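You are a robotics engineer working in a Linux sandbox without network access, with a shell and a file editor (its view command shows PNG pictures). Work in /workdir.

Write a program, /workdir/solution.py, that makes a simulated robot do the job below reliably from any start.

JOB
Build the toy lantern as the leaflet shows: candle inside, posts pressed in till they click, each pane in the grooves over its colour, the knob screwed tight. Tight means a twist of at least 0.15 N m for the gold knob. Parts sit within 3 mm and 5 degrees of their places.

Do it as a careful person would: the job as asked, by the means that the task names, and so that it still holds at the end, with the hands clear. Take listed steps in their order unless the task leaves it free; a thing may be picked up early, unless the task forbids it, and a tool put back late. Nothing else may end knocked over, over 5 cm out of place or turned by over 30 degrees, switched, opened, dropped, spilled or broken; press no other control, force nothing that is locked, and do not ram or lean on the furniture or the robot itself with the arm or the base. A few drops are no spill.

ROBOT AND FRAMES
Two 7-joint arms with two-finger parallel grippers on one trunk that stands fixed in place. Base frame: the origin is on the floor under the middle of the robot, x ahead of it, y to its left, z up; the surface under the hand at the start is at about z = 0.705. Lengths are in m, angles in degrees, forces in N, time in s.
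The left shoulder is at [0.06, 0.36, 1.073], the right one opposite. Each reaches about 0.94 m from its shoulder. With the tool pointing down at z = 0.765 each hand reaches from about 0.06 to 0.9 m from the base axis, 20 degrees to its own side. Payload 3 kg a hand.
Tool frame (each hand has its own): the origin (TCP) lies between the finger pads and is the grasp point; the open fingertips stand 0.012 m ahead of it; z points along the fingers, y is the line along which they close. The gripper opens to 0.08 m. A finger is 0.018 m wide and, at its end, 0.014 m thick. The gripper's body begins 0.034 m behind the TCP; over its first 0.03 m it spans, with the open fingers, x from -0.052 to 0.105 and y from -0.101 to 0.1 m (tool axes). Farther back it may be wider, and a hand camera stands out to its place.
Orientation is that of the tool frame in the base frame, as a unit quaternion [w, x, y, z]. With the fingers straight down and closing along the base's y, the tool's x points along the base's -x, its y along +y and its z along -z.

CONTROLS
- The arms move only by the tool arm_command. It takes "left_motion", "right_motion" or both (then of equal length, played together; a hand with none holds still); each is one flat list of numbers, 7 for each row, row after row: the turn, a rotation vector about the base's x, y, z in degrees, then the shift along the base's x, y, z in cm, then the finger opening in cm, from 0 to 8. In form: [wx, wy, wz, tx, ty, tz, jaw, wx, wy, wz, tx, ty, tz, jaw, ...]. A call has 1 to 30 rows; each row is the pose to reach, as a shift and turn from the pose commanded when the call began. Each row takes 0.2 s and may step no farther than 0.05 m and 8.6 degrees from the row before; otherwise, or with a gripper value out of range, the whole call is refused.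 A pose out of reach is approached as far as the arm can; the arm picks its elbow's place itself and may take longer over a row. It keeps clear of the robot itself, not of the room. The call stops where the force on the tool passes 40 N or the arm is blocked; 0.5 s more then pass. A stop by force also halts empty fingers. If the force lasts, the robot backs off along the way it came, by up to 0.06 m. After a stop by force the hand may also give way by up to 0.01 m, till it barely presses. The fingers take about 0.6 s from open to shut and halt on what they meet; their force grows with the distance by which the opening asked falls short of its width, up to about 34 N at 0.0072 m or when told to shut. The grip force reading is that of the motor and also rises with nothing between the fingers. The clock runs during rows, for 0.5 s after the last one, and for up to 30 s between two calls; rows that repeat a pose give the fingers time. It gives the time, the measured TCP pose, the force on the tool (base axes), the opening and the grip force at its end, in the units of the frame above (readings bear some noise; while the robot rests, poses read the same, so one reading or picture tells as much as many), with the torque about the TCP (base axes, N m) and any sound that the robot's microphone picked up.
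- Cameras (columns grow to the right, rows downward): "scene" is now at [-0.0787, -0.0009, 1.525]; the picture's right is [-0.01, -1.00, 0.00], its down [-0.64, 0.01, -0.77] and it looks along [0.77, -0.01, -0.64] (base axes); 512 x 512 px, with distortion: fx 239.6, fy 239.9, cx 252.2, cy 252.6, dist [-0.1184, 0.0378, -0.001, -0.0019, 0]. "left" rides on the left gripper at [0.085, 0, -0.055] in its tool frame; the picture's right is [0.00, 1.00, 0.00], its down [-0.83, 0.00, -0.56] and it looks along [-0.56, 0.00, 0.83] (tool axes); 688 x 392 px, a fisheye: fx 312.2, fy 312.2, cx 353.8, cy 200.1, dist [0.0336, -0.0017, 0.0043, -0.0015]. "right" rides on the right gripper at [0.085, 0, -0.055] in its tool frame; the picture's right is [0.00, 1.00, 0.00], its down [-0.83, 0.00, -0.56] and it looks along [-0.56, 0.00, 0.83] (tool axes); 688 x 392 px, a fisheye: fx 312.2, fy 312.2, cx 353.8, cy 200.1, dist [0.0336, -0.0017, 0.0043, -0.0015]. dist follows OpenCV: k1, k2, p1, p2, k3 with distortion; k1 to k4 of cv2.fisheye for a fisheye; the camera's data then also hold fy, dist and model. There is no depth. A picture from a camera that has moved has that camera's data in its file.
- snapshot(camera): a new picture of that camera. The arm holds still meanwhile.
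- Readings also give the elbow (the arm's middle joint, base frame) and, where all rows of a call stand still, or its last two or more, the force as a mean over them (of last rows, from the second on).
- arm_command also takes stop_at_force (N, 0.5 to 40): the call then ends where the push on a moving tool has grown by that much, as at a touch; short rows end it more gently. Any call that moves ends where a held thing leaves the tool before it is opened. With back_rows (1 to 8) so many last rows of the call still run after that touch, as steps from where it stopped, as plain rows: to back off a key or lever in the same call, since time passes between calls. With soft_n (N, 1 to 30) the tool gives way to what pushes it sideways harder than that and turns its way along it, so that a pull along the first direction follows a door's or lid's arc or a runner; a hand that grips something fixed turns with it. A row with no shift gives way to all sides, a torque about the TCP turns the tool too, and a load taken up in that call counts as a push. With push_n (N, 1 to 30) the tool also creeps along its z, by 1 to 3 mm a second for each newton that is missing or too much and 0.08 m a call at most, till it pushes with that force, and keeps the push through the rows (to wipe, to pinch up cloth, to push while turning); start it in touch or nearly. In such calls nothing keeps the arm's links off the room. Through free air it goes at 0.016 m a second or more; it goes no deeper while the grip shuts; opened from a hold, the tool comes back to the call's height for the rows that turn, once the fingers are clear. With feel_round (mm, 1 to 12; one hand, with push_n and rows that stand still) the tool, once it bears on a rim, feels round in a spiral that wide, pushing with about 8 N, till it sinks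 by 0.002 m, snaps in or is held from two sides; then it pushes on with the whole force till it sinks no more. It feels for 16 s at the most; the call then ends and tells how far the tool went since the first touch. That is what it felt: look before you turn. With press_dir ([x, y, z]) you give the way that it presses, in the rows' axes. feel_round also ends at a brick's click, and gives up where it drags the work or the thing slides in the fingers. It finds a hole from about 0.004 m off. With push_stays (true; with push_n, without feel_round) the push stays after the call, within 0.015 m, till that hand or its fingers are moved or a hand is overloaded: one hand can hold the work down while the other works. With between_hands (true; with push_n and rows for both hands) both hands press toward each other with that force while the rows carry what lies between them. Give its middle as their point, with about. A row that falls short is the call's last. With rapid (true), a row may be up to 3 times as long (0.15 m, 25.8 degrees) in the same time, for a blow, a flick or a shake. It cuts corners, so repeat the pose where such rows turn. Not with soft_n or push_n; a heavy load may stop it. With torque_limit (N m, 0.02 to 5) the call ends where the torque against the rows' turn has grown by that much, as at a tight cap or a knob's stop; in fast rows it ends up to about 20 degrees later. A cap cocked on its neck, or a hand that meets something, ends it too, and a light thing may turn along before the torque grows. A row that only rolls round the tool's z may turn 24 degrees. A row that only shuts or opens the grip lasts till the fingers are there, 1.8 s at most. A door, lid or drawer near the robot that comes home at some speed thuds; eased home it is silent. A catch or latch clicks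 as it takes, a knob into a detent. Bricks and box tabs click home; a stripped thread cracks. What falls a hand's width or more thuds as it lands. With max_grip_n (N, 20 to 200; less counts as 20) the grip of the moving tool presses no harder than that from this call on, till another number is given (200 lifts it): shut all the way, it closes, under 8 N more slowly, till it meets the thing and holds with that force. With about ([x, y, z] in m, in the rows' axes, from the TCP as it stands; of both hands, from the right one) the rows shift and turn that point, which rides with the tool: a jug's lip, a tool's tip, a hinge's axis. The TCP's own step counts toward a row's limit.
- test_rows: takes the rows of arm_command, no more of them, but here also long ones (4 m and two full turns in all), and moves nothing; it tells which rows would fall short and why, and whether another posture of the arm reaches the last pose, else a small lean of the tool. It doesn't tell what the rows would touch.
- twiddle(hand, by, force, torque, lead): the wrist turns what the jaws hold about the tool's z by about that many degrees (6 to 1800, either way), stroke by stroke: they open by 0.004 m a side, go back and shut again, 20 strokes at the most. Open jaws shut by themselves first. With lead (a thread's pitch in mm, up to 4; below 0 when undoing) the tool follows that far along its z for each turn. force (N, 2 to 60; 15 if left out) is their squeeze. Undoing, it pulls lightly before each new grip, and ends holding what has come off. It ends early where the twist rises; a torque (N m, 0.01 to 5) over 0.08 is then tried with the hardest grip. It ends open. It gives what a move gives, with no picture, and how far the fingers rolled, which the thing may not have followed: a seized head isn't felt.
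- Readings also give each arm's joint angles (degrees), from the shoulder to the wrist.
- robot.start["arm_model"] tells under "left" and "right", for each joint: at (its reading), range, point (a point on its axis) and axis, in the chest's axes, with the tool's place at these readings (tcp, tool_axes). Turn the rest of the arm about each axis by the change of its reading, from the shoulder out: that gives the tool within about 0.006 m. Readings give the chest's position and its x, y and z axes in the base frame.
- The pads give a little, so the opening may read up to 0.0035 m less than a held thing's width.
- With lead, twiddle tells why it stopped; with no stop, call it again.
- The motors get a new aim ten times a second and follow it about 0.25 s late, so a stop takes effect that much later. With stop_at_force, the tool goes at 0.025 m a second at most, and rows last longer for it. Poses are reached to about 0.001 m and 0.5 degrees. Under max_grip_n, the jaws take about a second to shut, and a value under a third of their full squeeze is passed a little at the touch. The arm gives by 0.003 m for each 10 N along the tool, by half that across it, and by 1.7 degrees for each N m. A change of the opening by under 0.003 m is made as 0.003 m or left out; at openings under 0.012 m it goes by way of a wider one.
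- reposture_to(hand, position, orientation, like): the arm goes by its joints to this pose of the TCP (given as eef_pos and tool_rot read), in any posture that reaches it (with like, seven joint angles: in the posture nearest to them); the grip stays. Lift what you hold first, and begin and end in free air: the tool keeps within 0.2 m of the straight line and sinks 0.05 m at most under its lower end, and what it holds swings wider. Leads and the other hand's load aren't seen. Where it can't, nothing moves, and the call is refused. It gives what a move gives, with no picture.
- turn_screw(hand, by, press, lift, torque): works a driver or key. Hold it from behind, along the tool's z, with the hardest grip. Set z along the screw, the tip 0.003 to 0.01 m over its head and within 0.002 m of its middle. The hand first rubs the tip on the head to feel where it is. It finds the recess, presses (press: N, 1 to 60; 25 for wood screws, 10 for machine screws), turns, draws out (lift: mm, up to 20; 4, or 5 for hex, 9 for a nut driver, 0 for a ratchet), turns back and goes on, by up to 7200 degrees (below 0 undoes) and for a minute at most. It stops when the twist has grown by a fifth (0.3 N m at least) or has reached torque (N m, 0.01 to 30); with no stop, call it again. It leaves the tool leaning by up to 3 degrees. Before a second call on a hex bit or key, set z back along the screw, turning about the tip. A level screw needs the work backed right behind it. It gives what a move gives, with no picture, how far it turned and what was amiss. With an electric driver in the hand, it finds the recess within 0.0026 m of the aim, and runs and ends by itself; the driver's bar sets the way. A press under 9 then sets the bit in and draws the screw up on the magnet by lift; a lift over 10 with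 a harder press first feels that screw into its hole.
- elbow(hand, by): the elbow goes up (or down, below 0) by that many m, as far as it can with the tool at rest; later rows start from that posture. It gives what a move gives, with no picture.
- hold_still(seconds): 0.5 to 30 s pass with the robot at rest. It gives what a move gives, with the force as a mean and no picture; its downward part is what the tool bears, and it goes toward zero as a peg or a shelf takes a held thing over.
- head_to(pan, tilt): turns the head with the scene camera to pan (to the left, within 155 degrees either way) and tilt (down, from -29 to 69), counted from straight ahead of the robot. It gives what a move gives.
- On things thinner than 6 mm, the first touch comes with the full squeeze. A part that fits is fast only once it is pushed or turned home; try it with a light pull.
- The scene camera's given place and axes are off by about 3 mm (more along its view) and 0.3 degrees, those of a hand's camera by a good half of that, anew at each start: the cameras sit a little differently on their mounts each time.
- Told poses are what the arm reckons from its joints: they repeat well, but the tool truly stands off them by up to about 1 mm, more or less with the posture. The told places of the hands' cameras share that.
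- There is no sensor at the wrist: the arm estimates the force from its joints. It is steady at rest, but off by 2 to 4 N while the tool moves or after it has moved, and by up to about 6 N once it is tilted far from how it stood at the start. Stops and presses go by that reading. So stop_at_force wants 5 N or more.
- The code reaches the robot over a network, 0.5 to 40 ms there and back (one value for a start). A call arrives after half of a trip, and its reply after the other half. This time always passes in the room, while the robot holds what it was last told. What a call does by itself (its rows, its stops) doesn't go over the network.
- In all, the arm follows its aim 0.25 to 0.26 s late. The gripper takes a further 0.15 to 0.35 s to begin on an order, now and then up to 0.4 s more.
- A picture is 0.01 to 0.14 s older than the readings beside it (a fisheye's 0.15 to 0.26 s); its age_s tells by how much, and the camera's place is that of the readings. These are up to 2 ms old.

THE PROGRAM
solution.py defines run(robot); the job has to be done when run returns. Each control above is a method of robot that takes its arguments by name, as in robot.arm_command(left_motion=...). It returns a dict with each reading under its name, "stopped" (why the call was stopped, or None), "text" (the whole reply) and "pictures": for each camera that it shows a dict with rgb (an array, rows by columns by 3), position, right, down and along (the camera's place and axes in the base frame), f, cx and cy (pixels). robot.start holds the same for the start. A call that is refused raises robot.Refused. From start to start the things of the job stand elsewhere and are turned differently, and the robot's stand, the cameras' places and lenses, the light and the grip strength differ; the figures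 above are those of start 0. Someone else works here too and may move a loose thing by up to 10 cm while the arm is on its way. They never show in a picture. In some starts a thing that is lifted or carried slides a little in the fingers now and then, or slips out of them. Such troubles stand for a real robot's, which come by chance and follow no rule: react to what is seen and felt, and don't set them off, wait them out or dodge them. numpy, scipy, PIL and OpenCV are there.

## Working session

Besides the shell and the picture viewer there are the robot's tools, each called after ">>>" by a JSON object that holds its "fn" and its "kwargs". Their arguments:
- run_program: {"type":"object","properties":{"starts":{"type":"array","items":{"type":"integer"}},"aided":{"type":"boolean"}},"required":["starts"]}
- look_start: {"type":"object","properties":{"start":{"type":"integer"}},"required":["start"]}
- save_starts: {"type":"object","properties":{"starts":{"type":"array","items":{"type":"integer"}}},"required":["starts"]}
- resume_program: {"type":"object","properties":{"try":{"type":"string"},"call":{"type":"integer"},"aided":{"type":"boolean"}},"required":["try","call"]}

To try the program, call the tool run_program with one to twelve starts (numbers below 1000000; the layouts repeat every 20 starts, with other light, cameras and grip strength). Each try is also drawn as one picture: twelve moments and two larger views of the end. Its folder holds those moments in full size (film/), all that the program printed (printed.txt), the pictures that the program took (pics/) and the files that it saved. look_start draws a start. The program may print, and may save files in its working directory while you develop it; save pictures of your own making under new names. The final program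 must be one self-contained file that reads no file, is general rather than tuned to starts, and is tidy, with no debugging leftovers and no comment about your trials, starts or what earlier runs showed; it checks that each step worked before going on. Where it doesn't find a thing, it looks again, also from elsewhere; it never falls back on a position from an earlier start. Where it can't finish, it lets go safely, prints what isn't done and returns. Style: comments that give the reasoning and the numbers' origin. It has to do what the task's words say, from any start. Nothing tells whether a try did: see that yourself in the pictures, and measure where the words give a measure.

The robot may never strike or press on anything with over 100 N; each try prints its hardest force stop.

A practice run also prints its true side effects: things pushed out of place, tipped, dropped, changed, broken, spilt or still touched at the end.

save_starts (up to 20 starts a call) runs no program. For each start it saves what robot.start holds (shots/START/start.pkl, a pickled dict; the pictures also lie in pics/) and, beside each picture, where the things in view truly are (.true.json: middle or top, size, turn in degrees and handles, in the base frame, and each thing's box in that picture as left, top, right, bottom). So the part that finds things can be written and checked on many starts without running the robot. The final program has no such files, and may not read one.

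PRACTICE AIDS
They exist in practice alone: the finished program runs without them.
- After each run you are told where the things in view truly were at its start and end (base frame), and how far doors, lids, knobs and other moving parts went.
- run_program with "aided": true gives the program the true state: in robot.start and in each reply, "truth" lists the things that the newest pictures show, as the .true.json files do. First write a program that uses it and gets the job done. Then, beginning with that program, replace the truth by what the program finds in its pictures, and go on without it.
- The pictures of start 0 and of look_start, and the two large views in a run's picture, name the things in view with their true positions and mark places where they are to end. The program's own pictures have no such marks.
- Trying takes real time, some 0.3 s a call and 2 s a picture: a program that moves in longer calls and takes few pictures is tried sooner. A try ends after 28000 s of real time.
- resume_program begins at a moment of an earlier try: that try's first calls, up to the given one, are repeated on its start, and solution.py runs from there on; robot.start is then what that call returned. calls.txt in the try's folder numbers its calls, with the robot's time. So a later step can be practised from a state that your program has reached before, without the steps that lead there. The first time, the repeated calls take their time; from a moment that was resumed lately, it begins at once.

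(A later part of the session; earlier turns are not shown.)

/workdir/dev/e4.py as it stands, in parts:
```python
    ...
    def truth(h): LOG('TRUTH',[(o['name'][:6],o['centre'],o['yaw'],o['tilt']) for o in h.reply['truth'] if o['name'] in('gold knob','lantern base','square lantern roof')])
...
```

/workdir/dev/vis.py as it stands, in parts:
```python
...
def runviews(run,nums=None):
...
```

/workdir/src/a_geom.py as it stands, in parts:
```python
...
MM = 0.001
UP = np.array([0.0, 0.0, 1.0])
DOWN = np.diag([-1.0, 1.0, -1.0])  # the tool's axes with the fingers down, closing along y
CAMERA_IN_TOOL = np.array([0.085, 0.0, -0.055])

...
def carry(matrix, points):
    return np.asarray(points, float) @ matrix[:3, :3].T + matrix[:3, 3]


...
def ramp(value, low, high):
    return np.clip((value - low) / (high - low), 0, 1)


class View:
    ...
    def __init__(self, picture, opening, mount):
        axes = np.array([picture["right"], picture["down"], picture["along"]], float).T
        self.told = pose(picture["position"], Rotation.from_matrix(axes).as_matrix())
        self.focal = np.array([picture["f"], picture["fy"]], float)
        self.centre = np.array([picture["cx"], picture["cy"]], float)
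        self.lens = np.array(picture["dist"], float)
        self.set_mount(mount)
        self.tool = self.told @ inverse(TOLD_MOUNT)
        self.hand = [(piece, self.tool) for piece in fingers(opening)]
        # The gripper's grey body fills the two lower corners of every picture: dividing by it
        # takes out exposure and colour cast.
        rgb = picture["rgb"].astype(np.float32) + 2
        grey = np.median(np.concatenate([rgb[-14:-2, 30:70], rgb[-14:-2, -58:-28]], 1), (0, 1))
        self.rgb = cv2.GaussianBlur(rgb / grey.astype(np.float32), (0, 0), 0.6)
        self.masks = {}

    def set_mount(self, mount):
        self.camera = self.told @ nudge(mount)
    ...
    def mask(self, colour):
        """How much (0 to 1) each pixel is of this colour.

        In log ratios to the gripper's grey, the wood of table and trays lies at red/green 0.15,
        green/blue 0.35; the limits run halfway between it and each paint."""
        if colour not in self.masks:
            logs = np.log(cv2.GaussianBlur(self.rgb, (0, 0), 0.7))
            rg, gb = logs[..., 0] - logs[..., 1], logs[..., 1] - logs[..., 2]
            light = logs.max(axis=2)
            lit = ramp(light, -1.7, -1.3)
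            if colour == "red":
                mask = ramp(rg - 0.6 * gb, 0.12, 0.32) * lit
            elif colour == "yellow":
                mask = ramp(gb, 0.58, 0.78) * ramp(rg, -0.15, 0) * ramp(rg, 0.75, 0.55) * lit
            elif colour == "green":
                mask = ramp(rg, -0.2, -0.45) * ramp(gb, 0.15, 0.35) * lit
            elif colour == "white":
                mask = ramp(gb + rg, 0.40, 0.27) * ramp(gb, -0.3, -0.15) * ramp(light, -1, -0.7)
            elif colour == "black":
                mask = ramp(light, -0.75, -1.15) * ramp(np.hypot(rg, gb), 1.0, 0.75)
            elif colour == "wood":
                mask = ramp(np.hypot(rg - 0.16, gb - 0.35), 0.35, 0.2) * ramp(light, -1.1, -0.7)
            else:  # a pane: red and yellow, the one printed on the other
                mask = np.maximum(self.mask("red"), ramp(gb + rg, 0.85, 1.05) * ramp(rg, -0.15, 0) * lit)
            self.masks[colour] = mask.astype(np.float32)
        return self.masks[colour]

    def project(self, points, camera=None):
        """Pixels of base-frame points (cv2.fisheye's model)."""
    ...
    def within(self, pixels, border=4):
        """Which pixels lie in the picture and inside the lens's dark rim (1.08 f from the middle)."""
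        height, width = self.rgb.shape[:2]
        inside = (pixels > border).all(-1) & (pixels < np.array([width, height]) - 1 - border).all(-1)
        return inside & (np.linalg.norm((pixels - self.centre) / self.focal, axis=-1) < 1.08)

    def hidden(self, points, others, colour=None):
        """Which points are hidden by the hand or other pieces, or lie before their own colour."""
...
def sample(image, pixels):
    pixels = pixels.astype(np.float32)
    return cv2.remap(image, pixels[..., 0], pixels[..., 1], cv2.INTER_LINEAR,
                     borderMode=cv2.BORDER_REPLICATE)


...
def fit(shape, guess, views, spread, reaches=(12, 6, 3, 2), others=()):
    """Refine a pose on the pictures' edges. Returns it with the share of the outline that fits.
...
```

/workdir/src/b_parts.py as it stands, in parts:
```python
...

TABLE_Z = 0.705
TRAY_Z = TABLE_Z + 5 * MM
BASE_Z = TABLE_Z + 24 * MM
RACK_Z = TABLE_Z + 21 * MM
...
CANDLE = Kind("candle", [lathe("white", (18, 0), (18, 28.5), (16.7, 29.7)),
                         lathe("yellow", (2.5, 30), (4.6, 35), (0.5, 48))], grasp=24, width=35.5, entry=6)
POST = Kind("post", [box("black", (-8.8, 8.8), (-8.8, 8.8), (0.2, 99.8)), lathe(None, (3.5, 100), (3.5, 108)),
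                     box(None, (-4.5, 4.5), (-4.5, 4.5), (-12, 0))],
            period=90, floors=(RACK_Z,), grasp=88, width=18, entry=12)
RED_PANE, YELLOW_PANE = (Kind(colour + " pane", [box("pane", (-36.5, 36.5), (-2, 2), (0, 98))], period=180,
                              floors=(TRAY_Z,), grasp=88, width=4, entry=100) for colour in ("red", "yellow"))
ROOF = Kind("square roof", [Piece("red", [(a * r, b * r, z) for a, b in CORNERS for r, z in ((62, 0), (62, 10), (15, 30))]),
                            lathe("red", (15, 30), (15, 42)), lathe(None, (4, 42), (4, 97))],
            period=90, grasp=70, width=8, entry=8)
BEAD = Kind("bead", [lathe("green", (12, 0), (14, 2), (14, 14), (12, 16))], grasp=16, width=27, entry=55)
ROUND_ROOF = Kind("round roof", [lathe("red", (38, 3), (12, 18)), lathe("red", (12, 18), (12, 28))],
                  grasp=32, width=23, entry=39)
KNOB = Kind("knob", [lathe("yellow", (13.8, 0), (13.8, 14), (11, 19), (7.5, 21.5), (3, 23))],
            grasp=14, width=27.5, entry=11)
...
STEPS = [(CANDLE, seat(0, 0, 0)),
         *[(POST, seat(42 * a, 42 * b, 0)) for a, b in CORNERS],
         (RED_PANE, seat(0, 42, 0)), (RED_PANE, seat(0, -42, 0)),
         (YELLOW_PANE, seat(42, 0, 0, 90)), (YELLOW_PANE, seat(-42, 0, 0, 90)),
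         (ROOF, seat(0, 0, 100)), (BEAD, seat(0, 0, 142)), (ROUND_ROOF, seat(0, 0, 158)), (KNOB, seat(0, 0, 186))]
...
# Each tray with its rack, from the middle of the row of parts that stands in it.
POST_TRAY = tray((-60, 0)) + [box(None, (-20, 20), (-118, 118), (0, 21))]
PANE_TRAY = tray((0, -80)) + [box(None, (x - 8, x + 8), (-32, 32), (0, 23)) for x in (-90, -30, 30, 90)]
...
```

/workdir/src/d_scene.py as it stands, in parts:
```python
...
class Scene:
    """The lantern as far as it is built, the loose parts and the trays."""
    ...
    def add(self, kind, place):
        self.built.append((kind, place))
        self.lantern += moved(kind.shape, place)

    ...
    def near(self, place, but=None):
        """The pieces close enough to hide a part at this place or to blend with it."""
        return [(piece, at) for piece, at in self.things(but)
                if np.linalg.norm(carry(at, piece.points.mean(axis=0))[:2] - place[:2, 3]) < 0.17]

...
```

```bash
cd /workdir
python3 - <<'E'
def sub(f,a,b):
    s=open(f).read(); assert a in s,(f,a); open(f,'w').write(s.replace(a,b,1))
sub('src/b_parts.py','(-118, 118), (0, 21))','(-118, 118), (0, 20))')
E
cat > dev/t12.py <<'E'
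# candle colour against the wood level
exec(open('/workdir/dev/vis.py').read())
import re
for run in sorted(glob.glob('/workdir/runs/020*')+glob.glob('/workdir/runs/018*')):
    V=runviews(run,range(1,20)); out=[]
    T=json.loads(open(run+'/truth.txt').readline())[1]
    m=re.search(r'candle\[(.*?)\]',open(run+'/log.txt').read()); c=np.array([float(x) for x in m[1].split()[:3]])*MM
    s=''
    for n,v in V.items():
        if n>16: break
        g=np.dstack(np.meshgrid(np.linspace(-.25,.25,41),np.linspace(-.25,.25,41),[0.])).reshape(-1,3)+[*v.eye[:2],TABLE_Z]
        px=v.project(g); ok=v.within(px)&~v.hidden(g,())
        l=np.log(sample(v.rgb,px[ok][None])[0]); rg,gb=l[:,0]-l[:,1],l[:,1]-l[:,2]
        k=(np.hypot(rg-.15,gb-.35)<.3)&(l.max(1)>-1.1)
        wood=np.median((rg+gb)[k])
        a=np.linspace(0,2*np.pi,24); ring=np.c_[np.cos(a),np.sin(a),0*a]
        top=c+ring*.013+[0,0,.0297]; side=(c+ring*.018+[0,0,.014])[ring@(v.eye-c)>.3*np.linalg.norm((v.eye-c)[:2])]; around=c+ring*.045
        if not v.within(v.project(top)).all() or v.hidden(top,()).any() or np.linalg.norm(v.eye-c)>.5: continue
        f=lambda P:(lambda l:np.median(l[:,0]-l[:,2]))(np.log(sample(v.rgb,v.project(P)[None])[0]))
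        s+=f' | {n}: w{wood:.2f} a{f(around):.2f} t{f(top):.2f} s{f(side):.2f}'
    print(run[-2:],s)
E
python3 dev/t12.py
```

```text
40  | 1: w0.48 a0.56 t0.08 s0.08 | 2: w0.52 a0.53 t0.05 s0.07 | 5: w0.49 a0.55 t0.07 s0.20 | 6: w0.52 a0.50 t0.03 s0.29 | 10: w0.42 a0.39 t-0.07 s0.20 | 14: w0.44 a0.38 t-0.05 s0.23 | 15: w0.44 a0.44 t-0.05 s0.12 | 16: w0.40 a0.41 t-0.08 s0.08
43  | 8: w0.52 a0.57 t0.04 s0.04 | 15: w0.48 a0.50 t-0.03 s0.14 | 16: w0.49 a0.50 t-0.02 s0.13
44  | 5: w0.46 a0.48 t0.07 s0.07 | 6: w0.48 a0.47 t0.03 s0.05 | 7: w0.50 a0.42 t0.02 s0.16 | 8: w0.46 a0.47 t0.03 s0.17 | 11: w0.54 a0.45 t0.06 s0.08 | 13: w0.52 a0.45 t0.08 s0.06 | 15: w0.24 a0.22 t-0.16 s0.10
45  | 5: w0.48 a0.49 t0.04 s0.04 | 8: w0.50 a0.45 t0.02 s0.22 | 15: w0.46 a0.47 t0.01 s0.10 | 16: w0.45 a0.51 t-0.01 s0.05
46  | 1: w0.50 a0.56 t0.07 s0.03 | 5: w0.48 a0.50 t0.05 s0.23 | 15: w0.42 a0.41 t-0.07 s0.14 | 16: w0.40 a0.38 t-0.08 s0.08
47  | 5: w0.52 a0.49 t0.07 s0.05 | 8: w0.52 a0.44 t0.06 s0.26 | 11: w0.59 a0.51 t0.10 s0.10 | 13: w0.58 a0.49 t0.12 s0.09 | 15: w0.46 a0.42 t-0.00 s0.20 | 16: w0.40 a0.37 t-0.05 s0.14
48  | 5: w0.49 a0.47 t0.06 s0.04 | 6: w0.48 a0.44 t0.04 s0.05 | 7: w0.52 a0.42 t0.03 s0.29 | 8: w0.49 a0.44 t0.04 s0.20 | 11: w0.56 a0.48 t0.20 s0.10 | 13: w0.56 a0.48 t0.15 s0.08 | 15: w0.44 a0.40 t-0.02 s0.16 | 16: w0.42 a0.38 t-0.04 s0.14
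49  | 1: w0.53 a0.52 t0.07 s0.03 | 5: w0.52 a0.50 t0.04 s0.47 | 11: w0.57 a0.54 t0.08 s0.08 | 13: w0.56 a0.53 t0.08 s0.08 | 15: w0.46 a0.46 t0.00 s0.16 | 16: w0.42 a0.42 t-0.05 s0.11
56  | 5: w0.51 a0.47 t0.08 s0.04 | 8: w0.51 a0.46 t0.05 s0.09 | 15: w0.44 a0.40 t-0.02 s0.16 | 16: w0.42 a0.39 t-0.03 s0.16
63  | 7: w0.52 a0.54 t0.03 s0.12 | 8: w0.52 a0.56 t0.05 s0.05 | 15: w0.47 a0.50 t-0.02 s0.14 | 16: w0.47 a0.49 t-0.03 s0.11
```

```bash
cd /workdir && python3 - <<'E'
def sub(f,a,b):
    s=open(f).read(); assert a in s,(f,a); open(f,'w').write(s.replace(a,b,1))
sub('src/a_geom.py','''        self.masks = {}

    def set_mount''','''        self.rgb *= self.tint()
        self.masks = {}

    def tint(self):
        """The factors that give the table's wood its usual colour: a window's light may fall on it
        and not on the gripper."""
        steps = np.linspace(-0.25, 0.25, 41)
        points = np.dstack(np.meshgrid(self.eye[0] + steps, self.eye[1] + steps, [TABLE_Z])).reshape(-1, 3)
        pixels = self.project(points)
        logs = np.log(sample(self.rgb, pixels[None])[0][self.within(pixels) & ~self.hidden(points, ())])
        off = -np.diff(logs, axis=1) - WOOD
        off = off[(np.linalg.norm(off, axis=1) < 0.3) & (logs.max(axis=1) > -1.1)]
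        red, blue = np.median(off, axis=0) if len(off) > 50 else (0, 0)
        return np.exp([-red, 0, blue]).astype(np.float32)

    def set_mount''')
sub('src/a_geom.py','''        In log ratios to the gripper's grey, the wood of table and trays lies at red/green 0.15,
        green/blue 0.35; the limits run halfway between it and each paint."""''','''        The limits, in log ratios, run halfway between the wood and each paint."""''')
sub('src/a_geom.py','''            elif colour == "wood":
                mask = ramp(np.hypot(rg - 0.16, gb - 0.35), 0.35, 0.2) * ramp(light, -1.1, -0.7)
''','')
sub('src/a_geom.py','''CAMERA_IN_TOOL =''','''TABLE_Z = 0.705
WOOD = (0.13, 0.36)  # log ratios red/green and green/blue of table and trays, against the gripper's grey
CAMERA_IN_TOOL =''')
sub('src/b_parts.py','TABLE_Z = 0.705\n','')
E
cat > dev/gripdata.py <<'E'
# collects (run, view, kind, guess, lantern state, truth) for each see_grip look
exec(open('/workdir/dev/vis.py').read())
import re
KINDS={k.name:k for k in (CANDLE,POST,RED_PANE,YELLOW_PANE,ROOF,BEAD,ROUND_ROOF,KNOB)}
TN={'candle': 'toy candle', 'post': 'lantern post', 'red pane': 'red picture pane', 'yellow pane': 'yellow picture pane', 'square roof': 'square lantern roof', 'bead': 'green lantern bead', 'round roof': 'round lantern roof', 'knob': 'gold knob'}
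MID={'candle':24,'post':48,'red pane':49,'yellow pane':49,'square roof':48.5,'bead':8,'round roof':14,'knob':11}
def cases(run):
    T={}
    for l in open(run+'/truth.txt'):
        c,t=json.loads(l); T[c]=t
    F=[json.loads(l) for l in open(run+'/fits.txt')]
    guess={};lant={}
    for f in F:
        if f[0]=='see_grip': guess.setdefault(f[1][0],np.array(f[2]))
        if f[0]=='see_lantern': lant.setdefault(f[1][0],(np.array(f[3]),f[4]))
    out=[];step=-1;seen=set()
    for l in open(run+'/log.txt'):
        if l.startswith('> build_in'): kind=l[11:].strip(); step+=1; k=0
        m=re.match(r'    c(\d+) ',l)
        if m: c=int(m[1])
        m=re.match(r'   fit see_grip \[(\d+)\]',l)
        if m and int(m[1]) not in seen:
            n=int(m[1]); seen.add(n)
            o=[o for o in T.get(c,[]) if o[0]==TN[kind]]; b=[o for o in T.get(c,[]) if o[0]=='lantern base']
            if o and n in lant:
                o=min(o,key=lambda o:np.linalg.norm(np.array(o[1])-guess[n][:3,3]))
                out.append(dict(run=run,n=n,kind=kind,step=step,k=k,guess=guess[n],base=lant[n][0],bshare=lant[n][1],truth=np.array(o[1]),tilt=o[3],tbase=np.array(b[0][1]) if b else None))
            k+=1
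    return out
E
cat > dev/t13.py <<'E'
exec(open('/workdir/dev/gripdata.py').read())
import collections
R=collections.defaultdict(list)
want=sys.argv[1].split(',')
for run in sorted(glob.glob('/workdir/runs/020*')+glob.glob('/workdir/runs/018*')):
    C=[c for c in cases(run) if any(w in c['kind'] for w in want) and c['bshare']>.5]
    if not C: continue
    V=runviews(run,[c['n'] for c in C])
    for c in C:
        v=V[c['n']]; kind=KINDS[c['kind']]
        s=Scene(); s.base=c['base']
        for k,p in STEPS[:c['step']]: s.add(k,p)
        others=s.near(v.tool)
        off=np.zeros(3) if c['tbase'] is None else (c['base'][:3,3]-c['tbase'])*[1,1,0]
        def err(P): return (v.tool[:3,:3].T@(carry(P,MID[c['kind']]*MM*UP)-c['truth']-off))*1000
        res={'guess':(c['guess'],0)}
        res['firm']=fit(kind.shape,c['guess'],[v],(0.4,0.3,0.4,0.3,0.3,0.5*(kind.period>0)),(4,2),others)
        res['free']=fit(kind.shape,c['guess'],[v],(4,0.5,5,0.5,6,5*(kind is ROOF)),(24,12,6,3,2),others)
        res['axial']=fit(kind.shape,c['guess'],[v],(1,0.5,6,0.3,0.3,1*(kind is ROOF)),(24,12,6,3,2),others)
        res['mid']=fit(kind.shape,c['guess'],[v],(1.5,0.5,1,0.3,0.5,1*(kind.period>0)),(6,3,2),others)
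        print(run[-2:],c['n'],c['kind'][:6],c['k'],' '.join(f"{k} {np.round(err(p),1)} {sh:.2f} |" for k,(p,sh) in res.items()))
E
python3 dev/t13.py post | sed 's/  */ /g' | head -70
```

```text
40 21 post 0 guess [ 0. 0.8 -0. ] 0.00 | firm [-0.3 0.8 -0.2] 0.93 | free [-0.2 0.8 -0.6] 0.97 | axial [-0.2 0.8 -0.9] 0.94 | mid [-0.3 0.8 -0.4] 0.94 |
40 22 post 1 guess [-0.4 0.1 0.7] 0.00 | firm [-0.6 0.2 0.6] 0.94 | free [-0.7 0.2 0.3] 0.95 | axial [-0.6 0.2 0.5] 0.94 | mid [-0.6 0.2 0.6] 0.95 |
40 25 post 0 guess [0.6 0.4 0.2] 0.00 | firm [0.4 0.5 0. ] 0.93 | free [ 0.5 0.5 -0.2] 0.94 | axial [ 0.5 0.5 -0.7] 0.94 | mid [ 0.4 0.5 -0.2] 0.94 |
40 26 post 1 guess [ 0.1 0.3 -0.1] 0.00 | firm [ 0. 0.3 -0.2] 0.95 | free [ 0.2 0.3 -0.5] 0.95 | axial [ 0.1 0.3 -0.5] 0.95 | mid [ 0.1 0.3 -0.3] 0.95 |
40 29 post 0 guess [ 0.9 0.3 -0.2] 0.00 | firm [ 0.3 0.3 -0.4] 0.93 | free [ 0.1 0.3 -0.4] 0.95 | axial [ 0.3 0.3 -1. ] 0.95 | mid [ 0.1 0.3 -0.5] 0.95 |
40 30 post 1 guess [-0.2 -0.3 -0.4] 0.00 | firm [-0.4 -0.3 -0.6] 0.94 | free [-0.2 -0.3 -0.9] 0.95 | axial [-0.2 -0.3 -1.1] 0.95 | mid [-0.3 -0.3 -0.7] 0.95 |
40 33 post 0 guess [-0.3 -0.3 -0.4] 0.00 | firm [-0.2 -0.2 -0.4] 0.96 | free [-0. -0.2 -0.5] 0.95 | axial [-0.1 -0.2 -0.6] 0.95 | mid [-0.1 -0.2 -0.5] 0.96 |
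40 34 post 1 guess [ 0.2 -0. 0.2] 0.00 | firm [0.3 0. 0.1] 0.96 | free [ 0.5 0. -0.4] 0.97 | axial [ 0.5 0. -0.4] 0.95 | mid [ 0.4 0. -0.1] 0.97 |
43 21 post 0 guess [-1.4 -0.8 -0. ] 0.00 | firm [-1.2 -0.9 -0. ] 0.97 | free [-1. -0.9 0.3] 0.94 | axial [-1.1 -0.9 -0.2] 0.97 | mid [-1.1 -0.9 -0.1] 0.97 |
43 22 post 1 guess [-1.7 0.8 0.4] 0.00 | firm [-1.6 0.9 0.3] 0.96 | free [-1.4 0.8 -0. ] 0.97 | axial [-1.4 0.8 -0. ] 0.96 | mid [-1.5 0.9 0.2] 0.97 |
43 25 post 0 guess [-0.4 0.8 -0.5] 0.00 | firm [-0.1 0.7 -0.4] 0.95 | free [-0. 0.7 -0.1] 0.97 | axial [-0.1 0.6 -0.2] 0.96 | mid [-0. 0.7 -0.3] 0.95 |
43 26 post 1 guess [ 0.2 -0.1 -0.3] 0.00 | firm [ 0.3 -0.1 -0.2] 0.96 | free [ 0.3 -0.1 -0.1] 0.97 | axial [ 0.3 -0.1 -0.3] 0.96 | mid [ 0.3 -0.1 -0.2] 0.96 |
43 29 post 0 guess [0.6 1.3 0.5] 0.00 | firm [0.3 1.4 0.3] 0.95 | free [ 0.3 1.4 -0. ] 0.97 | axial [ 0.4 1.4 -0. ] 0.95 | mid [0.3 1.4 0.2] 0.95 |
43 30 post 1 guess [0.7 0. 0.4] 0.00 | firm [0.7 0. 0.3] 0.95 | free [0.8 0. 0.5] 0.97 | axial [0.8 0. 0.2] 0.97 | mid [0.8 0. 0.3] 0.95 |
43 33 post 0 guess [-0.7 0.2 0.7] 0.00 | firm [-0.2 0.3 0.8] 0.97 | free [0.2 0.3 0.4] 0.93 | axial [0. 0.3 0.4] 0.97 | mid [0. 0.3 0.5] 0.97 |
43 34 post 1 guess [0.3 0.5 0.4] 0.00 | firm [0.4 0.6 0.4] 0.97 | free [0.4 0.6 0.2] 0.97 | axial [0.4 0.6 0.3] 0.97 | mid [0.4 0.6 0.3] 0.97 |Traceback (most recent call last):
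  File "/workdir/dev/t13.py", line 6, in <module>
    C=[c for c in cases(run) if any(w in c['kind'] for w in want) and c['bshare']>.5]
                  ~~~~~^^^^^
  File "<string>", line 11, in cases
FileNotFoundError: [Errno 2] No such file or directory: '/workdir/runs/020_start44/fits.txt'
```

```bash
cd /workdir && sed -i 's/^def cases(run):/def cases(run):\n    if not os.path.exists(run+"\/fits.txt"): return []/' dev/gripdata.py && cat > dev/t13.py <<'E'
exec(open('/workdir/dev/gripdata.py').read())
import collections
R=collections.defaultdict(list)
for run in sorted(glob.glob('/workdir/runs/020*')+glob.glob('/workdir/runs/018*')):
    C=[c for c in cases(run) if c['bshare']>.5]
    if not C: continue
    V=runviews(run,[c['n'] for c in C])
    for c in C:
        v=V[c['n']]; kind=KINDS[c['kind']]
        s=Scene(); s.base=c['base']
        for k,p in STEPS[:c['step']]: s.add(k,p)
        others=s.near(v.tool)
        def err(P): return (v.tool[:3,:3].T@(carry(P,MID[c['kind']]*MM*UP)-c['truth']))*1000
        res={'guess':(c['guess'],0)}
        res['firm']=fit(kind.shape,c['guess'],[v],(0.4,0.3,0.4,0.3,0.3,0.5*(kind.period>0)),(4,2),others)
        res['free']=fit(kind.shape,c['guess'],[v],(4,0.5,5,0.5,6,5*(kind is ROOF)),(24,12,6,3,2),others)
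        res['axial']=fit(kind.shape,c['guess'],[v],(1,0.5,6,0.3,0.3,1*(kind is ROOF)),(24,12,6,3,2),others)
        res['mid']=fit(kind.shape,c['guess'],[v],(1.5,0.5,1,0.3,0.5,1*(kind.period>0)),(6,3,2),others)
        R[c['kind'].replace('red ','').replace('yellow ','')].append({k:np.r_[err(p),sh] for k,(p,sh) in res.items()}|{'id':(run[-2:],c['n'])})
for kind,L in R.items():
    print(kind,len(L))
    for k in ('guess','firm','mid','axial','free'):
        a=np.array([r[k] for r in L]); m=np.median(a,0)
        w=np.abs(a[:,:3]-m[:3]).max(1).argmax()
        print(f'   {k:6s} median',m.round(2),'rms',np.sqrt(((a-m)**2).mean(0))[:3].round(2),'min share',a[:,3].min().round(2),'worst',L[w]['id'],a[w].round(1))
E
python3 dev/t13.py
```

```text
candle 18
   guess  median [-0.15  0.2  -0.15  0.  ] rms [0.77 0.62 0.44] min share 0.0 worst ('43', 17) [-1.8  0.2  0.2  0. ]
   firm   median [-0.07  0.27 -0.36  1.  ] rms [0.64 0.62 0.44] min share 0.74 worst ('49', 17) [-0.4 -1.4 -0.4  1. ]
   mid    median [ 0.25  0.29 -0.93  1.  ] rms [0.63 0.61 0.38] min share 0.74 worst ('49', 17) [ 0.  -1.3 -0.9  1. ]
   axial  median [ 0.4   0.29 -1.04  1.  ] rms [0.65 0.6  0.37] min share 0.74 worst ('49', 17) [ 0.4 -1.3 -1.4  1. ]
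   free   median [ 0.32  0.28 -0.93  0.98] rms [0.74 0.6  0.5 ] min share 0.74 worst ('46', 18) [-1.5  0.2 -1.   1. ]
post 70
   guess  median [-0.13  0.21  0.2   0.  ] rms [0.89 0.65 2.26] min share 0.0 worst ('46', 38) [ -0.6   0.1 -12.9   0. ]
   firm   median [-0.22  0.29  0.21  0.94] rms [0.68 0.61 2.27] min share 0.69 worst ('46', 38) [ -0.8  -0.  -12.9   0.9]
   mid    median [-0.3   0.29  0.16  0.94] rms [0.57 0.61 2.27] min share 0.79 worst ('46', 39) [ -0.8   0.7 -13.    0.8]
   axial  median [-0.27  0.28 -0.03  0.94] rms [0.61 0.6  3.1 ] min share 0.71 worst ('47', 26) [ 0.9 -0.4 15.6  0.7]
   free   median [-0.31  0.29  0.24  0.94] rms [0.62 0.6  2.5 ] min share 0.71 worst ('47', 26) [ 1.3 -0.4 12.4  0.7]
pane 64
   guess  median [ 0.29 -0.19  0.61  0.  ] rms [0.86 0.58 0.39] min share 0.0 worst ('43', 61) [-1.7 -0.3  1.2  0. ]
   firm   median [ 0.31 -0.19  0.5   0.65] rms [0.85 0.57 0.39] min share 0.37 worst ('43', 61) [-1.7 -0.3  1.1  0.7]
   mid    median [ 0.85 -0.2   0.1   0.66] rms [1.01 0.57 0.44] min share 0.42 worst ('43', 61) [-2.  -0.3  0.6  0.7]
   axial  median [ 0.46 -0.16 -2.47  0.67] rms [0.88 0.58 1.14] min share 0.37 worst ('49', 43) [-0.4 -0.2  2.8  0.5]
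   free   median [ 3.39 -0.14 -0.31  0.66] rms [3.05 0.58 1.57] min share 0.37 worst ('48', 49) [15.7  0.6 -1.6  0.5]
square roof 8
   guess  median [ 0.12 -0.03  0.51  0.  ] rms [0.87 0.68 0.64] min share 0.0 worst ('49', 58) [-1.5 -1.   0.2  0. ]
   firm   median [0.34 0.01 0.31 0.82] rms [0.57 0.65 0.52] min share 0.77 worst ('47', 68) [1.5 0.1 0.7 0.9]
   mid    median [0.37 0.09 0.23 0.83] rms [0.57 0.65 0.51] min share 0.77 worst ('47', 68) [1.5 0.3 0.6 0.9]
   axial  median [0.36 0.11 0.24 0.83] rms [0.55 0.66 0.51] min share 0.79 worst ('47', 68) [1.5 0.3 0.6 0.9]
   free   median [0.37 0.13 0.19 0.83] rms [0.57 0.67 0.51] min share 0.79 worst ('47', 68) [1.5 0.2 0.6 0.9]
bead 14
   guess  median [ 0.11 -0.07  0.09  0.  ] rms [0.77 0.73 0.58] min share 0.0 worst ('49', 63) [ 0.8 -1.9 -1.4  0. ]
   firm   median [ 0.06  0.08 -0.03  0.95] rms [0.67 0.73 0.5 ] min share 0.77 worst ('49', 63) [ 0.5 -1.8 -1.3  1. ]
   mid    median [ 0.04  0.11 -0.09  0.96] rms [0.62 0.73 0.46] min share 0.77 worst ('49', 63) [ 0.2 -1.8 -1.1  1. ]
   axial  median [ 0.07  0.09 -0.11  0.96] rms [0.62 0.73 0.46] min share 0.77 worst ('49', 63) [ 0.2 -1.8 -1.1  1. ]
   free   median [-0.21  0.1  -0.03  0.96] rms [0.67 0.73 0.42] min share 0.69 worst ('49', 63) [-0.2 -1.8 -0.8  1. ]
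round roof 14
   guess  median [ 0.18 -0.4   0.15  0.  ] rms [1.01 0.66 0.46] min share 0.0 worst ('47', 88) [ 2.7 -0.9 -0.5  0. ]
   firm   median [ 0.17 -0.44 -0.23  0.9 ] rms [0.64 0.63 0.34] min share 0.71 worst ('47', 88) [ 1.9 -0.6 -0.4  0.9]
   mid    median [ 0.21 -0.46 -0.25  0.91] rms [0.6  0.64 0.34] min share 0.72 worst ('47', 88) [ 1.7 -0.7 -0.3  0.9]
   axial  median [ 0.31 -0.46 -0.26  0.91] rms [0.58 0.64 0.34] min share 0.7 worst ('47', 88) [ 1.7 -0.6 -0.3  0.9]
   free   median [ 0.24 -0.43 -0.26  0.91] rms [0.59 0.65 0.35] min share 0.7 worst ('47', 88) [ 1.7 -0.6 -0.3  0.9]
knob 12
   guess  median [-0.81 -0.01  0.04  0.  ] rms [0.91 0.54 0.71] min share 0.0 worst ('49', 83) [ 0.8 -0.4  0.9  0. ]
   firm   median [-1.09 -0.12 -0.08  0.9 ] rms [0.73 0.64 0.56] min share 0.66 worst ('45', 74) [-1.5  0.2 -1.4  0.7]
   mid    median [-1.26 -0.09 -0.03  0.91] rms [0.71 0.66 0.51] min share 0.65 worst ('48', 74) [-1.7  1.2  0.3  1. ]
   axial  median [-1.24 -0.17 -0.24  0.9 ] rms [0.89 0.69 0.37] min share 0.67 worst ('49', 83) [ 0.3 -0.3 -0.2  0.8]
   free   median [-1.67 -0.09  0.41  0.89] rms [2.68 0.68 2.9 ] min share 0.64 worst ('63', 74) [-8.9 -0.   7.6  0.6]
```

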